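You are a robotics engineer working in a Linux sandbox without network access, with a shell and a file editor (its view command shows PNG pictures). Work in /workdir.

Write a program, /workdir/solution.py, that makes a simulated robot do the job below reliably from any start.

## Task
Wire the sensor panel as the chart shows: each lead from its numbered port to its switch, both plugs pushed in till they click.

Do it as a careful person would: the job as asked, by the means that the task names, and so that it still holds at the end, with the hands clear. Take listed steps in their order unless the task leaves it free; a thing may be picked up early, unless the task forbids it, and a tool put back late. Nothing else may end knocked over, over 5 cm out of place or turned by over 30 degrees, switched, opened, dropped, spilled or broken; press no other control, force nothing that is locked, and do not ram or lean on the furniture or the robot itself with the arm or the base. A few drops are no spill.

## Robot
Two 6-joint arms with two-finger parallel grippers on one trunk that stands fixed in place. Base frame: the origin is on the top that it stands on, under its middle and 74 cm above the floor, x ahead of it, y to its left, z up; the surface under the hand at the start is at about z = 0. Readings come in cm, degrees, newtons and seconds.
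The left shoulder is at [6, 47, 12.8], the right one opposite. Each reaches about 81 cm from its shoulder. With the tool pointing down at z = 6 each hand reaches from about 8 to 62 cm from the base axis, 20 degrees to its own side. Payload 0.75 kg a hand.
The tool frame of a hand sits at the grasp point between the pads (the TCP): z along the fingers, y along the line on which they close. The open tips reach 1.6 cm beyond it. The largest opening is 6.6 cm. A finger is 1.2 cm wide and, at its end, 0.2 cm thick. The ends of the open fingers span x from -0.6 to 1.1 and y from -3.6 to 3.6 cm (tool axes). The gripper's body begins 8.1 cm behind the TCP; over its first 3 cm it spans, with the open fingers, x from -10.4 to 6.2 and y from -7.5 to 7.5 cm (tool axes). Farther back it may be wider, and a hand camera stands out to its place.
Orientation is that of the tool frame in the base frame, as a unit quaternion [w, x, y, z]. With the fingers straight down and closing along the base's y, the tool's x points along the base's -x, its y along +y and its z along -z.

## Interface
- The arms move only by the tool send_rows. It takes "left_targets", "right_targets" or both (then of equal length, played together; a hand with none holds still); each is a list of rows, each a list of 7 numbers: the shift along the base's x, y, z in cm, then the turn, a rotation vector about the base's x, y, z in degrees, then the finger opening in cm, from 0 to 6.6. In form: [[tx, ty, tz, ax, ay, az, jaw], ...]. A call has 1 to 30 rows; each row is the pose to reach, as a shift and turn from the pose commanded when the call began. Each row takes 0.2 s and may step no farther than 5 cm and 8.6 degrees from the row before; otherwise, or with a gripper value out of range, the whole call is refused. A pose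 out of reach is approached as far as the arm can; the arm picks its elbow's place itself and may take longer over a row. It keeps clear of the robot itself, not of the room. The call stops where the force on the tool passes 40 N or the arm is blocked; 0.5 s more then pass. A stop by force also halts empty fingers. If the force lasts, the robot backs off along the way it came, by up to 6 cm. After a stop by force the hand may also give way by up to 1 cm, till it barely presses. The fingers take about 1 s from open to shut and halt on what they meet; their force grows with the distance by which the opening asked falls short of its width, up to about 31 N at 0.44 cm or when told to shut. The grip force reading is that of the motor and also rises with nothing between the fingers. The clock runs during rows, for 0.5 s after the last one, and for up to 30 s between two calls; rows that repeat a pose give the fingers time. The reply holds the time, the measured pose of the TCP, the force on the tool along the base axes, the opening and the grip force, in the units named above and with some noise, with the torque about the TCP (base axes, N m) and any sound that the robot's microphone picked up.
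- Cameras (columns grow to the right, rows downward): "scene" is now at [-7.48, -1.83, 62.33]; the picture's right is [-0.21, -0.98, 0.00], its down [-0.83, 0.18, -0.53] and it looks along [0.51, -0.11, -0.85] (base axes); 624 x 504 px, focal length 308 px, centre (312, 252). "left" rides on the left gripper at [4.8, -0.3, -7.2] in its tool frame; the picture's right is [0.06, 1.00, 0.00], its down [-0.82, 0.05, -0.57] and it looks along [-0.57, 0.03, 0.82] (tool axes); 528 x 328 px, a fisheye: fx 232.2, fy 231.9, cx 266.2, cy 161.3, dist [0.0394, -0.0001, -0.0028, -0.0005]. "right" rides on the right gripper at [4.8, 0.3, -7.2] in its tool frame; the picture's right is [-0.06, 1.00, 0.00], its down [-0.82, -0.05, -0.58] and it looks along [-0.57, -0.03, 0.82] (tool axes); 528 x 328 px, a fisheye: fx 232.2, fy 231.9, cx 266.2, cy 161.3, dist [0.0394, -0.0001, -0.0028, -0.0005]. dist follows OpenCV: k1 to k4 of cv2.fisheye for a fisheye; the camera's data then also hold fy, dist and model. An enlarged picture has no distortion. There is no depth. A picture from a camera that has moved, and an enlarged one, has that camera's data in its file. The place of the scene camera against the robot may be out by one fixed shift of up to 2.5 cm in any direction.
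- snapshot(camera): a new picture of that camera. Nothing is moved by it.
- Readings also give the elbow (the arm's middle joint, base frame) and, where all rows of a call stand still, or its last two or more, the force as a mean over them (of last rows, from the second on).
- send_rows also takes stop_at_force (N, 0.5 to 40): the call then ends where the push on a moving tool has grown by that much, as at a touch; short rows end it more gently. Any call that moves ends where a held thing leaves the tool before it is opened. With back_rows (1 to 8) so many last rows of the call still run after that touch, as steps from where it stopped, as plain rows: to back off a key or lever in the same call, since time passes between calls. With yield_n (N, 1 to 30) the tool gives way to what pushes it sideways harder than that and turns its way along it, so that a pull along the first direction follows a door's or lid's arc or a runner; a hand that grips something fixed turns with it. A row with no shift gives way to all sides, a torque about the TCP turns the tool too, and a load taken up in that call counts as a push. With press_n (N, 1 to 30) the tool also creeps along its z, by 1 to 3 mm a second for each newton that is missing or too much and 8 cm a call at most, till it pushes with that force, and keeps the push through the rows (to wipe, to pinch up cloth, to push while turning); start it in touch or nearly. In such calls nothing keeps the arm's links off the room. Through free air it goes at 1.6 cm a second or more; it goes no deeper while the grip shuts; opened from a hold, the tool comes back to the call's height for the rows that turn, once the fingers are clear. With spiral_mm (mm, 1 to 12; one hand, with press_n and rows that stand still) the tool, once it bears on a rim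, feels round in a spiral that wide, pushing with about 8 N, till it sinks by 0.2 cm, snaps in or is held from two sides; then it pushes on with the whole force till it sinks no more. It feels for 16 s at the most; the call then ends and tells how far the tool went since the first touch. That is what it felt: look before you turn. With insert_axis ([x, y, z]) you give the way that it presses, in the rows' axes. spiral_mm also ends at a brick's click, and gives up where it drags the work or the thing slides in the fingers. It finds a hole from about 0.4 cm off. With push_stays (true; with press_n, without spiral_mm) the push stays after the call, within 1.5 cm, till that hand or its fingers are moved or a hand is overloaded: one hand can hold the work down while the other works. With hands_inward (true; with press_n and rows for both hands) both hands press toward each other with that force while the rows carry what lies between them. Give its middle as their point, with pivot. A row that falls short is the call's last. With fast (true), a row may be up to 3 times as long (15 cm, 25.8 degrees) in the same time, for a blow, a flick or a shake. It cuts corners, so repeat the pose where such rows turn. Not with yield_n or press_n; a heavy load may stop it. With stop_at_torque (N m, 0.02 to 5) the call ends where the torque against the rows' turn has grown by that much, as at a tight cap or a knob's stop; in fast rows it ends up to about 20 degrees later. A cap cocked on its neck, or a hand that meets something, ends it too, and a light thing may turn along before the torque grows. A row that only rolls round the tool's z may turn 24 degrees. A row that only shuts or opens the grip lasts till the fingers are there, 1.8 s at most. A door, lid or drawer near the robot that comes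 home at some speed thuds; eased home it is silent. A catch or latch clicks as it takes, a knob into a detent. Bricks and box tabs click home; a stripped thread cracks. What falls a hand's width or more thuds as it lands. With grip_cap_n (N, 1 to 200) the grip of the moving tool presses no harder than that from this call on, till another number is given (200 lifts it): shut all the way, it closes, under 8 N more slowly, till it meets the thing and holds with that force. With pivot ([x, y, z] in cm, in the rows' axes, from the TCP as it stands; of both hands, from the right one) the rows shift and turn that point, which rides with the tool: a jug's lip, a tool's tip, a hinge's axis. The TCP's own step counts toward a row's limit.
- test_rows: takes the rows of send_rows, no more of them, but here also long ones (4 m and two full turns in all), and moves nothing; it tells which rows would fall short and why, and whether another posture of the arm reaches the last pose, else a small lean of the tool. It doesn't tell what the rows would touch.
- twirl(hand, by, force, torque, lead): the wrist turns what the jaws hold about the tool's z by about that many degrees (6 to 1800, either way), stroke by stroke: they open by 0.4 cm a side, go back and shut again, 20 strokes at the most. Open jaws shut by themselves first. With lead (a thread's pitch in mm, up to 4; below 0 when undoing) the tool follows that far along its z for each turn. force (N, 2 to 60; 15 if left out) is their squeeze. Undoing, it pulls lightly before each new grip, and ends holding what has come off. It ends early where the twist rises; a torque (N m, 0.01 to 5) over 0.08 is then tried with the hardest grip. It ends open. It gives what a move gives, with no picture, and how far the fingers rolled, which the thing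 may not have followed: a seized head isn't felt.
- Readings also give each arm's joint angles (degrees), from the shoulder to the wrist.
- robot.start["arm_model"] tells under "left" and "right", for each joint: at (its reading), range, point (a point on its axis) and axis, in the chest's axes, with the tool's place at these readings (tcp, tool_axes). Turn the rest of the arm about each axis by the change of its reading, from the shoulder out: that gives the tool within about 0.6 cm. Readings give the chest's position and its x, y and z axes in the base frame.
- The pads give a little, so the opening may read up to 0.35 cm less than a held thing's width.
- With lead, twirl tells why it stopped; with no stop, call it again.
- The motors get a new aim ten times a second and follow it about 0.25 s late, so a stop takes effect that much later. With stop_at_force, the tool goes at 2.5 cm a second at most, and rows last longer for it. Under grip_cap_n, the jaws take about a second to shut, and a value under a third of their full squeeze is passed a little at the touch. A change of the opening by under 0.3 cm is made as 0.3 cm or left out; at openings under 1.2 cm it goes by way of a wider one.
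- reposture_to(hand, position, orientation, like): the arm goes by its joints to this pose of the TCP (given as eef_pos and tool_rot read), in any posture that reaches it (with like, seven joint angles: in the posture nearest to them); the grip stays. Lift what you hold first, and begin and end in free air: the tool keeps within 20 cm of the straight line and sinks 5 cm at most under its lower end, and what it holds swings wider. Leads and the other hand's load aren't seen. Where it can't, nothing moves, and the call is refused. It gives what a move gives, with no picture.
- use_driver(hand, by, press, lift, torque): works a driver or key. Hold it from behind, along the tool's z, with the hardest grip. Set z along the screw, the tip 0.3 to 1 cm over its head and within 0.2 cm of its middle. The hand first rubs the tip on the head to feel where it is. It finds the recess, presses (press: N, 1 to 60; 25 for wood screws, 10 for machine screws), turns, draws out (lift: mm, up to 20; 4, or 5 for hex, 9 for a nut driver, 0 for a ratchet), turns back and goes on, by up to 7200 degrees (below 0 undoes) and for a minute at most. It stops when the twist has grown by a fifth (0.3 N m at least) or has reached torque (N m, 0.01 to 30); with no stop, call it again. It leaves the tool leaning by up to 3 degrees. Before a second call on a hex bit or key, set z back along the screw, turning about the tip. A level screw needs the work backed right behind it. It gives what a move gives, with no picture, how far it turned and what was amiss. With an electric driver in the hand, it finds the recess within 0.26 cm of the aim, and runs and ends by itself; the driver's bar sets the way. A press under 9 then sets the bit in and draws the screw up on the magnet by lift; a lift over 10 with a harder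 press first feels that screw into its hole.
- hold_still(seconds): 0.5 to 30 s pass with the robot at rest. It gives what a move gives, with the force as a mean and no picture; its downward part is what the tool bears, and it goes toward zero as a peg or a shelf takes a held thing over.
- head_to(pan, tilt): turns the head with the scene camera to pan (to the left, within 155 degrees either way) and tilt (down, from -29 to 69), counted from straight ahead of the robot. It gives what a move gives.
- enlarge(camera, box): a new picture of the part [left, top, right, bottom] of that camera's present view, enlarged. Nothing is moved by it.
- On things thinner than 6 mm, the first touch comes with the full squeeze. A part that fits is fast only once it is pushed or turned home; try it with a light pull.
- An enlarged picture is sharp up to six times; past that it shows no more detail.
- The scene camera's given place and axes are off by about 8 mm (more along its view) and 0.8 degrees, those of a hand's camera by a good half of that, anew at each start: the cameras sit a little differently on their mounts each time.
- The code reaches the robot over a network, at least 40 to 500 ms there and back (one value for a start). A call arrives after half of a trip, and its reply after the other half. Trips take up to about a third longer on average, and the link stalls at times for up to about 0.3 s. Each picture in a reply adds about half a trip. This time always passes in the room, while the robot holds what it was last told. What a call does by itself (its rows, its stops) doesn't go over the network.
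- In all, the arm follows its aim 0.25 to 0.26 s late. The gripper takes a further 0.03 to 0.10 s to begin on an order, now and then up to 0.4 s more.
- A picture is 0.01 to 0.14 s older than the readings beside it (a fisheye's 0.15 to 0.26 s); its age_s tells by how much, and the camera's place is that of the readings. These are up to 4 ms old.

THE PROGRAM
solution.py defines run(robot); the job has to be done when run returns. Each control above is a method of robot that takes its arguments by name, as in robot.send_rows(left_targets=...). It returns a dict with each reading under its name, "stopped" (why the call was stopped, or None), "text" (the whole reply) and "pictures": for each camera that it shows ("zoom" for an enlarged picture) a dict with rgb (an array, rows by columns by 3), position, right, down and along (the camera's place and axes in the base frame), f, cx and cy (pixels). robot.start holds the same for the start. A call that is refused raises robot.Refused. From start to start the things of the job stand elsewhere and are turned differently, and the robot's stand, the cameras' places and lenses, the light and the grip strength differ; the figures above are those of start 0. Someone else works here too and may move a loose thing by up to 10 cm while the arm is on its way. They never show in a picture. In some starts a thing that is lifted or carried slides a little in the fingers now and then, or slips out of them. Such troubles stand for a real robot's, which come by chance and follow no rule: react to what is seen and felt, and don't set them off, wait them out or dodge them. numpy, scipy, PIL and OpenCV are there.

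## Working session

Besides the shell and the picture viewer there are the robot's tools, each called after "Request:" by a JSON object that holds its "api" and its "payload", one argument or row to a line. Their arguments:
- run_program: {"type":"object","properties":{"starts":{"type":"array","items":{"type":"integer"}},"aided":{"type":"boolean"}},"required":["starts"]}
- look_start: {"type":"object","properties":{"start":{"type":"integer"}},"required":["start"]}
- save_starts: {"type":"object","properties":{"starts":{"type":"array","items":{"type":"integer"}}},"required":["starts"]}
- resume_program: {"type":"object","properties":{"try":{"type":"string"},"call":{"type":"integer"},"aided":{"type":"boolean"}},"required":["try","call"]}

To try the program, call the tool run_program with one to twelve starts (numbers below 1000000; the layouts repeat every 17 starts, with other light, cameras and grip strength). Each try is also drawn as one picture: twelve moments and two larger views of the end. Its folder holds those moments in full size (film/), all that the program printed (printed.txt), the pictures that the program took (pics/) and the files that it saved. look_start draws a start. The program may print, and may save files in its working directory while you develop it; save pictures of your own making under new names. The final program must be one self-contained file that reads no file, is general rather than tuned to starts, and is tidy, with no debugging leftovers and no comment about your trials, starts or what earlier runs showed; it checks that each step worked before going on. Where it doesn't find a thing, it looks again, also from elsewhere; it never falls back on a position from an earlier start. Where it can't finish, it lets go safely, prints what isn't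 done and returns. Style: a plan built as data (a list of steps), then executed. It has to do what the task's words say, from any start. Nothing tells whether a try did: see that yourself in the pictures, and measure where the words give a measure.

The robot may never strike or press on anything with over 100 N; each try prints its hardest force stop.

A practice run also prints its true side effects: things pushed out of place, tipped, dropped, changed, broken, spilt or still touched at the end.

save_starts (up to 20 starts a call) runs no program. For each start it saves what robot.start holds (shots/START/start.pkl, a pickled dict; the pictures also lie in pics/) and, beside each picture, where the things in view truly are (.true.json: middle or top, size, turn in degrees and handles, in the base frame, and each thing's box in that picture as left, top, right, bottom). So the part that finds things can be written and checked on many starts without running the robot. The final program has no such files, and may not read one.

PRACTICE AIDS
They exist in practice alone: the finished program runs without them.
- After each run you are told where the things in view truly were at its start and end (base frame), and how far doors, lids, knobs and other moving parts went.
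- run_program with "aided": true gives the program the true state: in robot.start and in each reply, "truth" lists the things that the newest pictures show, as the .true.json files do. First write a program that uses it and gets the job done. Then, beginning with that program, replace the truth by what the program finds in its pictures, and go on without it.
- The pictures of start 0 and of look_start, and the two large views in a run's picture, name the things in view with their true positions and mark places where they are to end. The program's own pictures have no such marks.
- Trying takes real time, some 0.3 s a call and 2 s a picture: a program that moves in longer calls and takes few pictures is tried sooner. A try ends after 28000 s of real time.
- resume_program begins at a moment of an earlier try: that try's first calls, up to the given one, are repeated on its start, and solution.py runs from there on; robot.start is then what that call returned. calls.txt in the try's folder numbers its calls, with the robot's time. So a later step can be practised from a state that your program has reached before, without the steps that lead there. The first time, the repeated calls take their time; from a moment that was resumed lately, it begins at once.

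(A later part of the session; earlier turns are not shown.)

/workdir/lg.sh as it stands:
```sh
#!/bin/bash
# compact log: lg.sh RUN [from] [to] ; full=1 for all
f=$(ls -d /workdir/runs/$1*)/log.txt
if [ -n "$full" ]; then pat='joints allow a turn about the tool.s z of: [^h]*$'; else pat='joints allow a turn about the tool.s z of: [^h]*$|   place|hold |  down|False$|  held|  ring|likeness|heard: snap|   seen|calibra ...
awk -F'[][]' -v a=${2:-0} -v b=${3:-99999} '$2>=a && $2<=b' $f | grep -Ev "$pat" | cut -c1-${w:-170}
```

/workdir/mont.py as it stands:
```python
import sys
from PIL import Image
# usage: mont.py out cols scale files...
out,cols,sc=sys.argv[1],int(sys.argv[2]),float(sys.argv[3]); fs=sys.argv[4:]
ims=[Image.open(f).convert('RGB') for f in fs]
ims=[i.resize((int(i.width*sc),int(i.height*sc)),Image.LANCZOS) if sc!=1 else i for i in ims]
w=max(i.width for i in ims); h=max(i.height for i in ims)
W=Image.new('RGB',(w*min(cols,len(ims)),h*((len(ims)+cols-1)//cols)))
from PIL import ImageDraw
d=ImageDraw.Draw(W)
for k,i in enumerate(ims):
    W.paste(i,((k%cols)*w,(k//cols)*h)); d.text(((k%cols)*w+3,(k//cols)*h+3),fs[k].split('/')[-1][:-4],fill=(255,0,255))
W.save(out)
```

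View /workdir/runs/024_start1/film.png

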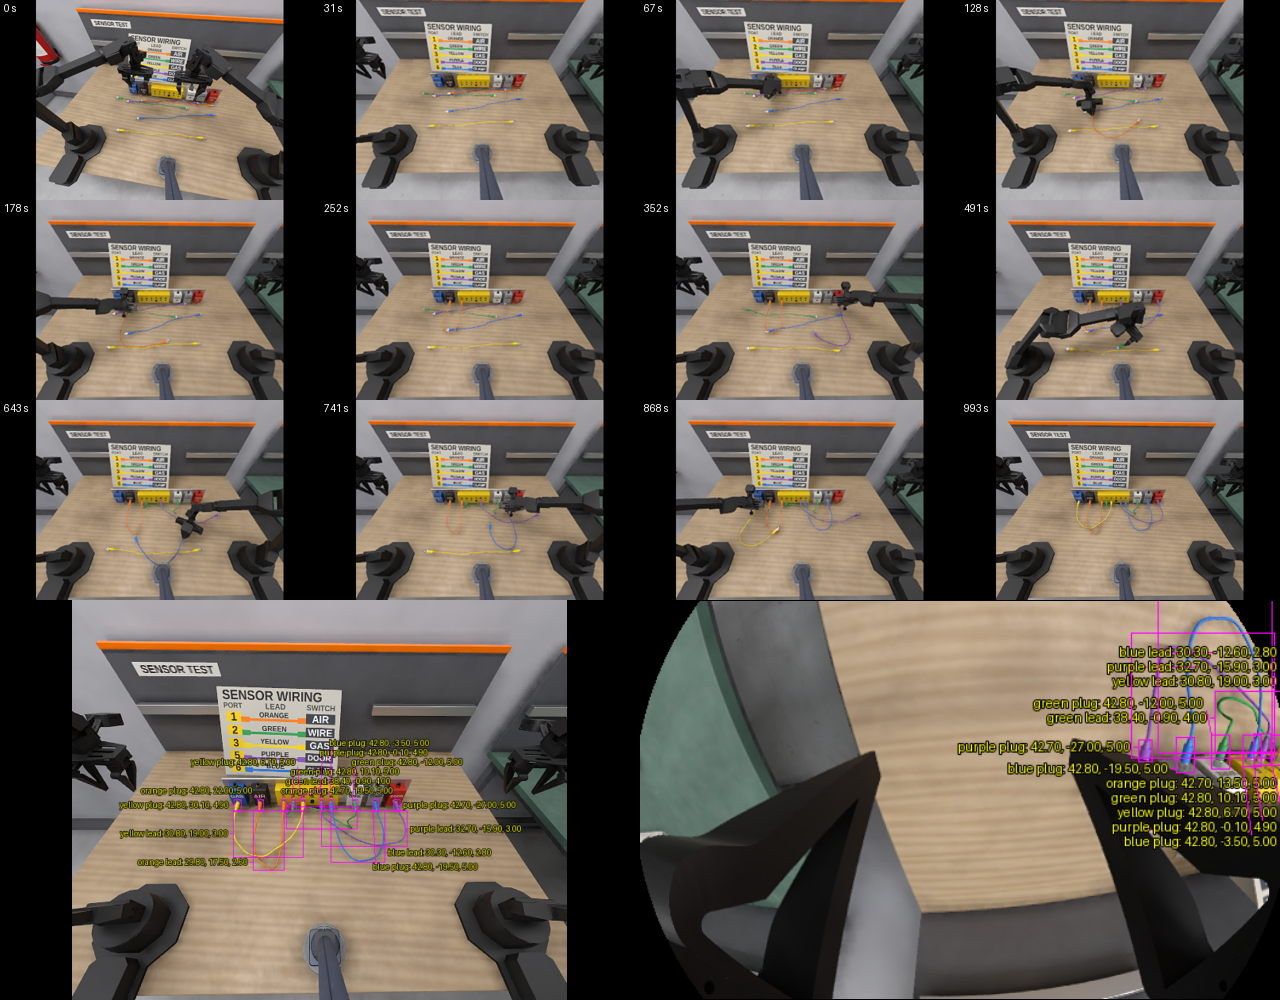

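```bash
cd /workdir && cat pics.py && full=1 ./lg.sh 024_start1 341 360 | cut -c1-220; ls runs/024_start1/pics | sed -n 1,5p; grep -n "" runs/024_start1/calls.txt | sed -n 338,362p | cut -c1-200
```

```text
import sys,glob,subprocess,json
import numpy as np
from PIL import Image
def folder(r): return (glob.glob(f'/workdir/runs/{r}') or glob.glob(f'/workdir/runs/{r}*'))[0]
def table(r):
    run=folder(r); calls=[int(l.split()[0]) for l in open(run+'/calls.txt') if 'enlarge' in l]
    return dict(zip(calls,sorted(glob.glob(run+'/pics/*_zoom.png'),key=lambda f:int(f.split('/')[-1].split('_')[0]))))
def picture(r,n):
    f=table(r)[n]; j=json.load(open(f[:-4]+'.json')); j['rgb']=np.array(Image.open(f).convert('RGB')); return j
if __name__=='__main__':
    import os,shutil
    if os.path.exists('/workdir/v/a.png'): os.remove('/workdir/v/a.png')
    T=table(sys.argv[1]); fs=[]
    for n in sys.argv[4:]: shutil.copy(T[max(k for k in T if k<=int(n))],f'/workdir/v/{n}.png'); fs.append(f'/workdir/v/{n}.png')
    subprocess.run(['python3','/workdir/mont.py','/workdir/v/a.png',sys.argv[2],sys.argv[3]]+fs)
    for f in fs: os.remove(f)
[341] survey {'y': [(12, 28, 87, 0.99), (12, -19, -86, 0.99)], 'b': [(34, -26, -70, 0.92), (23, 19, 100, 0.9)]}
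[342] pick blue right 10 28 0 0.4 gap 9.6
[345]    seen [ 34.46 -28.21   1.08] -70 1 0.74 0.68 shift [-0.42 -0.69  0.  ]
[346]    place [-0.03 -0.03 -0.06] [ 0.44 -0.34  0.06] sag [-0.39  0.55 -1.22  0.79 -0.08 -0.59]
[347]    seen [ 34.5  -28.16   0.99] -70 1 0.7
[347]    hold [ 0.13 -1.8   2.95]
[348]    place [ 0.01 -0.1  -0.07] [-0.08  0.09  0.14] sag [-0.34  0.54 -1.31  0.83 -0.   -0.51]
[349]    down [ 0.02 -0.11  0.12] z 2.03
[350]    shut 1.28 [ 0.05 -0.17  0.04]
[352]    held [-1.45  0.1   2.1 ] [-0.91  0.    0.42] 0.36 w 1.28
[354]    ** ['heard: pop', 'stopped in row 6 (right hand): the force on the tool passed its limit at 47 N (the readings are from after the stop); the commanded pose is no
[354] !! stopped in row 6 (right hand): the force on the tool passed its limit at 47 N (the readings are from after the stop); the commanded pose is now the measured one
[360] == plug_in blue 8 1
000_left.json
000_left.png
000_right.json
000_right.png
000_scene.json
338:338 536.9 s send_rows
339:339 540.8 s send_rows
340:340 540.8 s enlarge
341:341 541.0 s enlarge
342:342 541.5 s test_rows
343:343 546.3 s send_rows
344:344 547.7 s send_rows
345:345 547.8 s enlarge
346:346 550.1 s send_rows
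347:347 550.2 s enlarge
348:348 552.2 s send_rows
349:349 553.8 s send_rows
350:350 555.0 s send_rows
351:351 557.0 s send_rows
352:352 557.1 s enlarge
353:353 557.3 s test_rows
354:354 559.0 s send_rows
355:355 560.4 s send_rows
356:356 561.4 s send_rows
357:357 564.0 s send_rows
358:358 565.0 s send_rows
359:359 567.0 s send_rows
360:360 572.1 s send_rows
361:361 572.2 s enlarge
362:362 572.3 s enlarge
```

```bash
cd /workdir && python3 pics.py 024_start1 3 0.7 341 345 347 352 362 361
```

```text
(no output)
```

View /workdir/v/a.png

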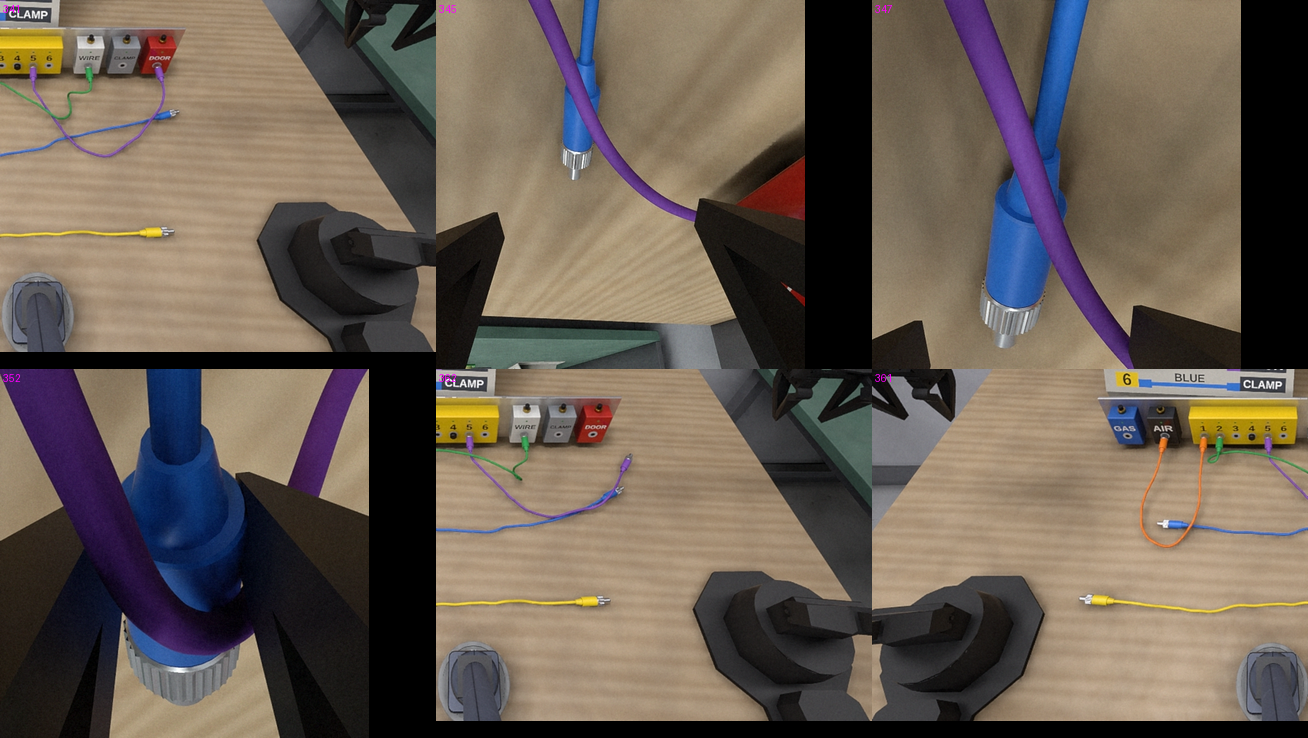

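```bash
cd /workdir; ./lg.sh 024_start3 | grep -v "push \|survey\|seat" | cut -c1-120 | head -70; ./lg.sh 024_start2 | grep -v "push \|survey\|seat\|shut\|==" | cut -c1-120 | head -40;  ./lg.sh 024_start4 0 160 | grep -v "push \|seat\|shut" | cut -c1-160
```

```text
[4] == read_panel 0
[9] wiring {'orange': (1, 2), 'yellow': (0, 4), 'green': (7, 3), 'blue': (8, 6), 'purple': (9, 5)} [40.4  26.88  5.  ] 0
[9] == measure_panel 0
[12]   row 3 6 [(0.4, -2.0, -1.0, -0.5), (3.8, -2.0, 2.3, -0.6)]
[17]   row 3 6 [(0.8, -2.1, -2.3, -0.1), (5.9, -2.0, -5.7, -0.1)]
[19] scene shift [-2.04 -1.69 -0.  ] [array([-1.96, -1.04, -0.5 ]), array([-2.11, -2.34, -0.07])]
[21] == plug_in purple 9 0
[24] pick purple right 0 28 0 0.0 gap 12.2
[32]    shut 1.29 [0.14 0.02 0.03]
[34] insert purple 9 right 0
[59] == plug_in purple 5 0
[63] pick purple right 0 28 0 0.0 gap 21.7
[71]    shut 1.29 [0.07 0.03 0.11]
[73] insert purple 5 right 0
[98] == plug_in orange 1 0
[102] pick orange left 0 28 0 0.0 gap 11.5
[110]    shut 1.29 [-0.01 -0.05  0.09]
[112] insert orange 1 left 0
[156] == plug_in orange 2 0
[160] pick orange left 0 28 0 0.0 gap 29.4
[168]    shut 1.29 [-0.17  0.09 -0.08]
[170] insert orange 2 left 0
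[197] == plug_in green 7 0
[201] pick green right 0 28 0 0.0 gap 10.3
[209]    shut 1.29 [ 0.15 -0.07 -0.03]
[211] insert green 7 right 0
[234] == plug_in green 3 0
[238] pick green left 0 28 0 0.0 gap 20.9
[246]    shut 1.31 [0.19 0.01 0.17]
[248] insert green 3 left 0
[269] == plug_in blue 8 0
[273] pick blue right -10 22 8 2.2 gap 29.2
[282]    shut 1.29 [-0.12  0.02  0.1 ]
[284] insert blue 8 right 0
[308] == plug_in blue 6 0
[312] pick blue right 0 28 0 0.0 gap 15.9
[320]    shut 1.29 [0.08 0.08 0.07]
[322] insert blue 6 right 0
[344] == plug_in yellow 0 0
[348] pick yellow left 0 35 0 0.5 gap 32.8
[356]    shut 1.29 [-0.11  0.05  0.23]
[358] insert yellow 0 left 0
[379] == plug_in yellow 4 0
[383] pick yellow left 0 28 0 0.0 gap 18.2
[391]    shut 1.63 [-0.07  0.02 -0.15]
[392] !! the fingers didn't close on the yellow plug alone
[394] == plug_in yellow 4 1
[397] pick yellow left 0 28 0 0.0 gap 18.2
[405]    shut 1.65 [-0.13 -0.12  0.06]
[406] !! the fingers didn't close on the yellow plug alone
[408] == plug_in yellow 4 2
[412] tug yellow [20.38  8.47  0.7 ] 9 [12.4 12.4  0.7] 135 right 0 28 0
[412]    to [ 9.11 14.89  2.64] 4.6
[424]    shut 0.32 [ 0.07 -0.03  0.25]
[428] == plug_in yellow 4 3
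[435] pick yellow left 0 28 0 0.0 gap 22.8
[443]    shut 1.29 [0.03 0.12 0.09]
[445] insert yellow 4 left 0
[479] end t 747.9
[11] wiring {'orange': (1, 2), 'yellow': (0, 4), 'green': (7, 3), 'blue': (8, 6), 'purple': (9, 5)} [38.98 12.96  5.  ] 
[14]   row 2 6 [(1.1, 0.1, 3.7, -0.4), (11.2, 0.2, 11.8, -0.4)]
[19]   row 4 8 [(1.1, -0.1, 3.6, 1.0), (6.1, -0.1, 0.2, 1.0)]
[21] scene shift [0.02 3.61 0.  ] [array([ 0.12,  3.66, -0.36]), array([-0.08,  3.57,  0.99])]
[26] pick green right -10 28 -15 3.3 gap 6.6
[36] insert green 7 right 0
[69] pick green right 0 28 0 0.0 gap 24.3
[79] insert green 3 right 0
[106] pick blue right 0 28 0 0.0 gap 10.2
[116] insert blue 8 right 0
[145] pick blue right 0 28 0 0.0 gap 18.3
[155] insert blue 6 right 0
[179] pick purple right 0 42 0 2.0 gap 13.4
[192] lay [ 21.52 -23.66   1.71] -60 0.5
[201] pick purple right 0 28 0 0.0 gap 17.5
[211] insert purple 9 right 0
[241] pick purple right -10 28 0 0.4 gap 18.9
[251] insert purple 5 right 0
[276] pick orange left 0 28 0 0.0 gap 8.7
[286] insert orange 1 left 0
[319] pick orange left 0 22 0 0.4 gap 18.3
[329] insert orange 2 left 0
[360] pick yellow left 0 28 0 0.0 gap 19.1
[371] insert yellow 0 left 0
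[399] pick yellow left 0 28 0 0.0 gap 20.5
[409] insert yellow 4 left -8
[439] end t 636.3
[4] == read_panel 0
[9] wiring {'orange': (1, 2), 'yellow': (0, 4), 'green': (7, 3), 'blue': (8, 6), 'purple': (9, 5)} [44.   26.33  5.  ] 0.94
[9] == measure_panel 0
[12]   row 3 4 [(0.0, 0.5, -0.5, -0.1), (3.7, 0.6, 2.9, -0.1)]
[17]   row 3 5 [(0.1, -0.6, -1.1, 0.3), (4.7, -0.5, -4.6, 0.3)]
[19] scene shift [-0.03 -0.82  0.  ] [array([ 0.52, -0.5 , -0.14]), array([-0.59, -1.13,  0.29])]
[19] == survey 0
[21] survey {'o': [(41, -21, -89, 0.98), (40, 26, 92, 0.97)], 'y': [(24, 34, 88, 1.0), (22, -14, -92, 0.99)], 'g': [(38, -34, -91, 0.99), (43, 13, 86, 0.99)], '
[21] == plug_in orange 1 0
[23] survey {'o': [(41, -21, -89, 0.98), (40, 26, 90, 0.97)], 'y': [(24, 34, 88, 1.0), (22, -14, -91, 0.99)], 'g': [(43, 13, 86, 0.99), (38, -34, -91, 0.99)], '
[24] pick orange left -32 35 -15 7.5 gap 4.4
[35] insert orange 1 left 0
[61] == plug_in orange 2 0
[64] survey {'o': [(21, -19, -96, 0.98)], 'y': [(23, -14, -89, 0.99), (24, 34, 92, 0.99)], 'g': [(36, -34, -62, 0.98), (37, 10, 59, 0.98)], 'b': [(22, -23, -88,
[65] pick orange left 10 35 0 0.9 gap 24.1
[75] insert orange 2 left 0
[102] == plug_in green 7 0
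[105] survey {'y': [(23, -14, -88, 1.0), (24, 34, 91, 0.99)], 'g': [(36, -34, -62, 0.98), (37, 10, 59, 0.81)], 'b': [(22, 25, 93, 1.0), (23, -23, -85, 1.0)], 'p
[106] pick green right 0 28 0 0.0 gap 9.4
[116] insert green 7 right 0
[144] == plug_in green 3 0
[147] survey {'y': [(23, 34, 91, 0.99), (26, -12, -77, 0.79)], 'g': [(3, 5, -78, 0.78)], 'b': [(22, 25, 92, 1.0), (23, -23, -85, 1.0)], 'p': [(29, -27, -84, 0.9
[148] pick green left -45 42 0 15.0 gap 41.0
[151] !! the green plug has moved
[153] == plug_in green 3 1
[155] survey {'y': [(23, 34, 90, 0.99), (26, -12, -77, 0.79)], 'g': [(3, 5, -78, 0.78)], 'b': [(22, 25, 93, 1.0), (23, -23, -85, 1.0)], 'p': [(29, -27, -85, 0.9
[156] pick green left -45 42 0 15.0 gap 41.0
[159] !! the green plug has moved
```

Request:
{"api": "run_program", "payload": {
  "starts": [5,6,7,8,9,10],
  "aided": true
}}

```text
start 5: the program ran to its end; ended at 183 s after 76 calls; force stops 0; side effects: none; picture: runs/025_start5/film.png
truly, at the start (base frame, cm): orange lead middle [26.0, 15.2, 0.3]; orange plug middle [23.8, 39.6, 0.7], turned 9.0 degrees; orange plug middle [27.8, -9.2, 0.7], turned -179.0 degrees; green lead middle [36.7, 2.9, 0.4]; green plug middle [35.2, 27.0, 0.7], turned 171.0 degrees; green plug middle [38.6, -21.2, 0.7], turned -2.0 degrees; yellow lead middle [19.8, 14.9, 0.3]; yellow plug middle [17.5, 39.3, 0.7], turned 9.0 degrees; yellow plug middle [21.9, -9.5, 0.7], turned -178.0 degrees; purple lead middle [33.9, -5.6, 0.3]; purple plug middle [40.1, 18.0, 0.7], turned -14.0 degrees; purple plug middle [30.8, -29.8, 0.7], turned 174.0 degrees; blue lead middle [25.1, -0.6, 0.5]; blue plug middle [27.3, 23.8, 0.8], turned -179.0 degrees; blue plug middle [23.7, -25.1, 0.7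], turned 1.0 degrees; wiring chart middle [65.8, 6.0, 17.3], turned -103.0 degrees
truly, at the end (base frame, cm): orange lead middle [26.0, 15.2, 0.3]; orange plug middle [23.8, 39.6, 0.7], turned 9.0 degrees; orange plug middle [27.8, -9.2, 0.7], turned -179.0 degrees; green lead middle [36.7, 2.9, 0.4]; green plug middle [35.2, 27.0, 0.7], turned 171.0 degrees; green plug middle [38.6, -21.2, 0.7], turned -2.0 degrees; yellow lead middle [19.8, 14.9, 0.3]; yellow plug middle [17.5, 39.3, 0.7], turned 9.0 degrees; yellow plug middle [21.9, -9.5, 0.7], turned -178.0 degrees; purple lead middle [33.9, -5.6, 0.3]; purple plug middle [40.1, 18.0, 0.7], turned -14.0 degrees; purple plug middle [30.8, -29.8, 0.7], turned 174.0 degrees; blue lead middle [25.1, -0.6, 0.5]; blue plug middle [27.3, 23.8, 0.8], turned -179.0 degrees; blue plug middle [23.7, -25.1, 0.7], turned 1.0 degrees
measure_panel: the hands don't agree on where the panel is
measure_panel: the hands don't agree on where the panel is
measure_panel: the hands don't agree on where the panel is
measure_panel: the hands don't agree on where the panel is
measure_panel: the hands don't agree on where the panel is
measure_panel: the hands don't agree on where the panel is
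measure_panel: the hands don't agree on where the panel is
measure_panel: the hands don't agree on where the panel is
Nothing is wired: measure_panel failed.

start 6: the program ran to its end; ended at 586 s after 409 calls; force stops 0; side effects: none; picture: runs/025_start6/film.png
truly, at the start (base frame, cm): orange lead middle [28.6, 17.6, 0.4]; orange plug middle [33.1, 41.7, 0.7], turned -7.0 degrees; orange plug middle [22.8, -6.2, 0.8], turned 167.0 degrees; green lead middle [34.5, 1.6, 0.3]; green plug middle [33.7, 26.1, 0.7], turned 179.0 degrees; green plug middle [35.7, -22.9, 0.7], turned 6.0 degrees; yellow lead middle [12.4, 11.5, 0.3]; yellow plug middle [14.1, 36.0, 0.7], turned -1.0 degrees; yellow plug middle [10.5, -12.9, 0.7], turned 172.0 degrees; purple lead middle [25.5, 8.2, 0.3]; purple plug middle [26.1, 32.4, 0.7], turned -1.0 degrees; purple plug middle [26.3, -16.2, 0.7], turned 174.0 degrees; blue lead middle [16.1, 3.9, 0.3]; blue plug middle [18.7, 28.3, 0.7], turned 171.0 degrees; blue plug middle [13.8, -20.5, 0.7], turned -2.0 degrees; wiring chart middle [59.7, 13.1, 17.3], turned -100.0 degrees
truly, at the end (base frame, cm): orange lead middle [25.0, 23.1, 2.4]; orange plug middle [37.8, 27.0, 5.0], turned -89.0 degrees; orange plug middle [37.8, 18.5, 5.0], turned -90.0 degrees; green lead middle [27.3, 7.6, 2.9]; green plug middle [37.8, -7.0, 5.0], turned 89.0 degrees; green plug middle [37.8, 15.1, 5.0], turned 90.0 degrees; yellow lead middle [25.9, 24.3, 3.0]; yellow plug middle [37.8, 11.7, 5.0], turned 90.0 degrees; yellow plug middle [37.8, 35.0, 5.0], turned -92.0 degrees; purple lead middle [26.7, -8.8, 2.1]; purple plug middle [37.8, 4.9, 5.0], turned -89.0 degrees; purple plug middle [37.8, -22.0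, 5.0], turned 93.0 degrees; blue lead middle [25.2, -7.1, 2.6]; blue plug middle [37.8, 1.5, 5.0], turned -90.0 degrees; blue plug middle [37.8, -14.5, 5.0], turned 74.0 degrees
All leads are plugged in as the chart shows.

start 7: the program ran to its end; ended at 736 s after 458 calls; force stops 0; side effects: none; picture: runs/025_start7/film.png
truly, at the start (base frame, cm): orange lead middle [23.4, -2.0, 0.3]; orange plug middle [23.2, 22.5, 0.7], turned 4.0 degrees; orange plug middle [23.3, -26.5, 0.7], turned 177.0 degrees; green lead middle [34.6, 5.6, 0.3]; green plug middle [34.0, 30.0, 0.7], turned 178.0 degrees; green plug middle [35.3, -18.9, 0.7], turned 5.0 degrees; yellow lead middle [12.5, -3.5, 0.3]; yellow plug middle [9.7, 20.9, 0.7], turned 10.0 degrees; yellow plug middle [15.0, -27.8, 0.7], turned -177.0 degrees; purple lead middle [37.0, -13.6, 0.3]; purple plug middle [37.3, 10.9, 0.7], turned 2.0 degrees; purple plug middle [36.3, -38.1, 0.7], turned 175.0 degrees; blue lead middle [19.7, -10.5, 0.3]; blue plug middle [18.4, 13.9, 0.7], turned -180.0 degrees; blue plug middle [21.4, -35.0, 0.7], turned 7.0 degrees; wiring chart middle [62.6, -3.0, 17.3], turned -82.0 degrees
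truly, at the end (base frame, cm): orange lead middle [24.8, 8.0, 2.6]; orange plug middle [37.8, 12.0, 5.0], turned 90.0 degrees; orange plug middle [37.8, 3.5, 5.0], turned -90.0 degrees; green lead middle [32.0, -14.6, 3.3]; green plug middle [37.8, 0.1, 5.0], turned 90.0 degrees; green plug middle [37.8, -22.0, 5.0], turned 95.0 degrees; yellow lead middle [25.9, 7.6, 3.9]; yellow plug middle [37.8, 20.0, 5.0], turned -90.0 degrees; yellow plug middle [37.8, -3.3, 5.1], turned 91.0 degrees; purple lead middle [26.5, -22.6, 2.6]; purple plug middle [37.7, -10.1, 4.9], turned -88.0 degrees; purple plug middle [37.8, -36.9, 5.0], turned -93.0 degrees; blue lead middle [25.2, -21.3, 2.6]; blue plug middle [37.8, -13.5, 5.0], turned -90.0 degrees; blue plug middle [37.8, -29.5, 5.0], turned 95.0 degrees
All leads are plugged in as the chart shows.

start 8: the program ran to its end; ended at 1358 s after 928 calls; force stops 1, the hardest at 40 N; side effects: none; picture: runs/025_start8/film.png
truly, at the start (base frame, cm): orange lead middle [23.3, 1.2, 0.3]; orange plug middle [22.8, 25.6, 0.7], turned 4.0 degrees; orange plug middle [23.6, -23.3, 0.7], turned 177.0 degrees; green lead middle [33.7, -16.2, 0.3]; green plug middle [35.9, 8.2, 0.7], turned 174.0 degrees; green plug middle [31.8, -40.6, 0.7], turned -1.0 degrees; yellow lead middle [14.8, -7.0, 0.3]; yellow plug middle [13.8, 17.5, 0.7], turned 6.0 degrees; yellow plug middle [15.6, -31.5, 0.7], turned 179.0 degrees; purple lead middle [35.0, -4.0, 0.4]; purple plug middle [34.3, 20.3, 0.7], turned -2.0 degrees; purple plug middle [34.6, -28.2, 0.7], turned 170.0 degrees; blue lead middle [28.5, -5.4, 0.3]; blue plug middle [28.6, 19.0, 0.7], turned 177.0 degrees; blue plug middle [28.7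, -29.9, 0.7], turned 4.0 degrees; wiring chart middle [62.2, -18.1, 17.3], turned -93.0 degrees
truly, at the end (base frame, cm): orange lead middle [25.1, 3.8, 2.5]; orange plug middle [37.8, 7.0, 5.0], turned 84.0 degrees; orange plug middle [37.8, -1.5, 5.0], turned -89.0 degrees; green lead middle [25.8, -16.4, 2.5]; green plug middle [37.8, -4.9, 5.0], turned -90.0 degrees; green plug middle [37.8, -27.0, 5.0], turned 91.0 degrees; yellow lead middle [25.9, 3.1, 3.0]; yellow plug middle [37.8, 15.0, 5.0], turned 94.0 degrees; yellow plug middle [37.8, -8.3, 4.9], turned 89.0 degrees; purple lead middle [27.0, -29.5, 3.0]; purple plug middle [37.8, -15.1, 5.1], turned 88.0 degrees; purple plug middle [37.8, -42.0, 5.0], turned -90.0 degrees; blue lead middle [25.4, -26.2, 2.5]; blue plug middle [37.8, -18.5, 5.0], turned 89.0 degrees; blue plug middle [37.7, -34.5, 5.0], turned 92.0 degrees
plug_in: the socket isn't where it was expected
plug_in: the socket isn't where it was expected
plug_in: the socket isn't where it was expected
plug_in: the socket isn't where it was expected
plug_in: the socket isn't where it was expected
plug_in: the socket isn't where it was expected
plug_in: the socket isn't where it was expected
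plug_in: the socket isn't where it was expected
plug_in: the socket isn't where it was expected
plug_in: the socket isn't where it was expected
plug_in: the right arm fell short
plug_in: the right arm fell short
plug_in: stopped in row 1 (right hand): the force on the tool passed its limit at 40 N (the readings are from after the stop); the commanded pose is now the measured one
plug_in: the right arm fell short
The purple plug isn't home in its socket.
plug_in: the right arm fell short
plug_in: stopped in row 4 (right hand): the held thing left the tool; the commanded pose is now the measured one
All leads are plugged in as the chart shows.

start 9: the program ran to its end; ended at 685 s after 473 calls; force stops 1, the hardest at 40 N; side effects: none; picture: runs/025_start9/film.png
truly, at the start (base frame, cm): orange lead middle [17.3, 8.9, 0.3]; orange plug middle [14.9, 33.3, 0.7], turned 9.0 degrees; orange plug middle [19.6, -15.4, 0.7], turned -178.0 degrees; green lead middle [24.8, 6.5, 0.4]; green plug middle [21.0, 30.7, 0.7], turned -172.0 degrees; green plug middle [27.9, -17.8, 0.7], turned 11.0 degrees; yellow lead middle [10.5, 5.7, 0.3]; yellow plug middle [10.5, 30.2, 0.7], turned 3.0 degrees; yellow plug middle [10.4, -18.8, 0.7], turned 176.0 degrees; purple lead middle [25.5, -3.8, 0.3]; purple plug middle [20.5, 19.7, 0.7], turned 3.0 degrees; purple plug middle [31.5, -27.1, 0.7], turned -179.0 degrees; blue lead middle [17.6, -12.6, 0.3]; blue plug middle [14.2, 11.6, 0.7], turned -175.0 degrees; blue plug middle [21.2, -36.9, 0.7], turned 12.0 degrees; wiring chart middle [53.2, -0.9, 17.3], turned -94.0 degrees
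truly, at the end (base frame, cm): orange lead middle [20.1, 14.2, 2.6]; orange plug middle [32.8, 8.5, 5.0], turned 90.0 degrees; orange plug middle [32.8, 17.0, 5.0], turned 92.0 degrees; green lead middle [20.9, -5.6, 2.3]; green plug middle [32.8, 5.1, 5.0], turned 83.0 degrees; green plug middle [32.8, -17.0, 5.0], turned -103.0 degrees; yellow lead middle [20.8, 14.1, 3.2]; yellow plug middle [32.8, 25.0, 5.0], turned -92.0 degrees; yellow plug middle [32.8, 1.7, 5.0], turned -90.0 degrees; purple lead middle [22.0, -17.4, 2.4]; purple plug middle [32.8, -31.9, 5.0], turned -90.0 degrees; purple plug middle [32.8, -5.1, 5.1], turned -62.0 degrees; blue lead middle [20.2, -16.2, 2.7]; blue plug middle [32.8, -8.5, 5.0], turned -90.0 degrees; blue plug middle [32.8, -24.5, 5.0], turned -91.0 degrees
plug_in: stopped in row 1 (left hand): the force on the tool passed its limit at 40 N (the readings are from after the stop); the commanded pose is now the measured one
All leads are plugged in as the chart shows.

start 10: the program ran to its end; ended at 599 s after 415 calls; force stops 0; side effects: none; picture: runs/025_start10/film.png
truly, at the start (base frame, cm): orange lead middle [27.7, 6.6, 0.3]; orange plug middle [27.7, 31.1, 0.7], turned 3.0 degrees; orange plug middle [27.5, -17.9, 0.7], turned 176.0 degrees; green lead middle [41.1, -1.9, 0.3]; green plug middle [43.6, 22.5, 0.7], turned 171.0 degrees; green plug middle [38.8, -26.3, 0.7], turned -2.0 degrees; yellow lead middle [18.5, 3.4, 0.3]; yellow plug middle [17.1, 27.8, 0.7], turned 7.0 degrees; yellow plug middle [19.7, -21.1, 0.7], turned 180.0 degrees; purple lead middle [31.5, -1.1, 0.3]; purple plug middle [32.6, 23.3, 0.7], turned 1.0 degrees; purple plug middle [30.1, -25.6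, 0.7], turned 174.0 degrees; blue lead middle [23.0, -10.6, 0.3]; blue plug middle [24.4, 13.9, 0.7], turned 174.0 degrees; blue plug middle [21.9, -35.1, 0.7], turned 1.0 degrees; wiring chart middle [62.6, -7.9, 17.3], turned -92.0 degrees
truly, at the end (base frame, cm): orange lead middle [30.2, 14.4, 2.3]; orange plug middle [42.8, 17.0, 5.0], turned 87.0 degrees; orange plug middle [42.8, 8.5, 5.0], turned -91.0 degrees; green lead middle [34.2, -6.6, 4.1]; green plug middle [42.8, 5.1, 5.0], turned 86.0 degrees; green plug middle [42.8, -17.0, 5.0], turned 91.0 degrees; yellow lead middle [30.8, 14.0, 2.8]; yellow plug middle [42.8, 25.0, 5.0], turned -89.0 degrees; yellow plug middle [42.8, 1.7, 5.0], turned -91.0 degrees; purple lead middle [31.7, -18.3, 2.3]; purple plug middle [42.8, -5.1, 5.0], turned -89.0 degrees; purple plug middle [42.8, -32.0, 4.9], turned -98.0 degrees; blue lead middle [30.2, -16.2, 2.5]; blue plug middle [42.8, -8.5, 5.0], turned -90.0 degrees; blue plug middle [42.8, -24.5, 4.9], turned -97.0 degrees
All leads are plugged in as the chart shows.
```

```bash
cd /workdir; full=1 ./lg.sh 025_start5 0 30 | cut -c1-200; ./lg.sh 025_start8 | grep -v "push \|survey\|seat\|shut" | cut -c1-140 | head -90
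```

```text
[0] == calibrate 0
[3] calibrate left [ 0.4  -0.16 -0.2 ] 0.85
[4] calibrate right [-0.37  0.23 -0.27] 0.83
[4] == read_panel 0
[9] likeness [0.59 0.99 0.63 0.98 0.67 0.99 0.77 0.96 0.79 0.95]
[9] likeness [0.17 0.99 0.33 0.98 0.16 0.96 0.29 0.97 0.28 0.98]
[9] wiring {'orange': (1, 2), 'yellow': (0, 4), 'green': (7, 3), 'blue': (8, 6), 'purple': (9, 5)} [43.16 29.16  5.  ] -0.2
[9] == measure_panel 0
[12]   row 4 7 [(0.4, 1.3, 1.8, -0.5), (3.2, 0.9, -1.4, -0.5)]
[17]   row 3 8 [(0.3, 1.6, -1.2, 0.4), (12.9, 1.6, -11.0, 0.3)]
[19] scene shift [ 1.45  0.32 -0.  ] [array([ 1.3 ,  1.85, -0.48]), array([ 1.6 , -1.21,  0.35])]
[19] !! the hands don't agree on where the panel is
[19] == measure_panel 1
[22]   row 4 7 [(0.5, 1.3, 2.1, -0.5), (5.4, 1.0, 5.4, -0.5)]
[27]   row 3 7 [(0.3, 1.6, -1.3, 0.3), (13.0, 1.6, -11.0, 0.3)]
[28] scene shift [ 1.44  0.41 -0.  ] [array([ 1.26,  2.08, -0.5 ]), array([ 1.62, -1.26,  0.33])]
[28] !! the hands don't agree on where the panel is
[28] == measure_panel 2
[4] == read_panel 0
[9] wiring {'orange': (1, 2), 'yellow': (0, 4), 'green': (7, 3), 'blue': (8, 6), 'purple': (9, 5)} [36.86 14.16  5.  ] -0.69
[9] == measure_panel 0
[12]   row 2 6 [(1.4, 3.5, 2.2, -0.3), (3.6, 3.4, -5.8, -0.3)]
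[17]   row 5 7 [(0.7, 2.2, 1.7, 0.8), (6.6, 2.2, -1.6, 0.8)]
[19] scene shift [2.85 1.96 0.  ] [array([ 3.5 ,  2.23, -0.29]), array([2.2 , 1.69, 0.81])]
[21] == plug_in purple 9 0
[24] pick purple right 32 35 15 8.5 gap 4.5
[40] lay [ 20.25 -20.98   2.3 ] -60 0.4
[45] == plug_in purple 9 1
[49] pick purple right 0 28 0 0.0 gap 19.0
[59] insert purple 9 right 0
[70] !! the socket isn't where it was expected
[76] == plug_in purple 9 2
[79] pick purple right 10 22 0 1.0 gap 18.0
[89] insert purple 9 right 0
[100] !! the socket isn't where it was expected
[106] == plug_in purple 9 3
[111] pick purple right 0 28 0 0.0 gap 11.8
[121] insert purple 9 right 0
[132] !! the socket isn't where it was expected
[138] == plug_in purple 9 4
[143] pick purple right 0 28 0 0.0 gap 20.4
[153] insert purple 9 right 0
[164] !! the socket isn't where it was expected
[170] == plug_in purple 9 5
[175] pick purple right 0 28 0 0.0 gap 12.5
[185] insert purple 9 right 0
[196] !! the socket isn't where it was expected
[202] == plug_in purple 9 6
[207] pick purple right 0 28 0 0.3 gap 25.5
[217] insert purple 9 right 0
[228] !! the socket isn't where it was expected
[234] == plug_in purple 9 7
[239] pick purple right 0 22 -8 1.2 gap 13.2
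[249] insert purple 9 right 0
[260] !! the socket isn't where it was expected
[266] == plug_in purple 5 0
[269] pick purple right 0 28 0 0.0 gap 19.5
[279] insert purple 5 right 0
[302] == plug_in green 7 0
[306] pick green right 20 35 8 2.9 gap 6.8
[317] insert green 7 right 0
[344] == plug_in green 3 0
[348] pick green right 0 22 0 0.4 gap 17.3
[358] insert green 3 right 0
[379] == plug_in blue 8 0
[383] pick blue right 0 28 0 0.0 gap 13.6
[393] insert blue 8 right 0
[419] == plug_in blue 6 0
[423] pick blue right 0 28 0 0.0 gap 20.3
[433] insert blue 6 right 0
[456] == plug_in orange 1 0
[460] pick orange left 0 28 0 0.1 gap 17.1
[470] insert orange 1 left 0
[496] == plug_in orange 2 0
[500] pick orange left 0 28 0 0.0 gap 16.7
[510] insert orange 2 left 0
[538] == plug_in yellow 0 0
[542] pick yellow left -10 28 8 1.2 gap 27.2
[552] insert yellow 0 left 0
[580] == plug_in yellow 4 0
[584] pick yellow left 0 28 0 0.0 gap 17.2
[594] insert yellow 4 left -8
[624] == plug_in purple 9 0
[627] pick purple right 10 28 0 0.6 gap 26.5
[637] insert purple 9 right 0
[645] !! the socket isn't where it was expected
[651] == plug_in purple 9 1
[654] pick purple right 10 22 0 0.8 gap 12.3
[664] insert purple 9 right 0
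[672] !! the socket isn't where it was expected
[678] == plug_in purple 9 2
[681] pick purple right 10 22 0 0.9 gap 13.0
[691] insert purple 9 right 0
[699] !! the socket isn't where it was expected
[705] == plug_in purple 9 3
[710] tug purple [ 17.49 -45.27   0.7 ] 11 [ 15.4 -34.6   0.7] -72 right 0 35 -8
[710]    to [  9.03 -24.62   2.72] 20.0
[727] == plug_in purple 9 4
[733]    ** ["right hand would fall short: row 26 (row 26: the arm would meet the robot's body; short by 6.9 cm and 0.0 degrees; another pos
[734] pick purple right -20 35 -8 7.1 gap 25.2
[738]    ** ["right hand out of reach, approached as far as the arm can: row 2 (row 2: the arm would meet the robot's body; short by 0.7 cm 
[738] !! the right arm fell short
[740] == plug_in purple 9 5
[745]    ** ["right hand would fall short: row 26 (row 26: the arm would meet the robot's body; short by 7.2 cm and 0.0 degrees; another pos
[746] pick purple right -20 35 -8 7.1 gap 25.2
[750]    ** ["right hand out of reach, approached as far as the arm can: row 2 (row 2: the arm would meet the robot's body; short by 0.7 cm 
[750] !! the right arm fell short
[752] == plug_in purple 9 6
```

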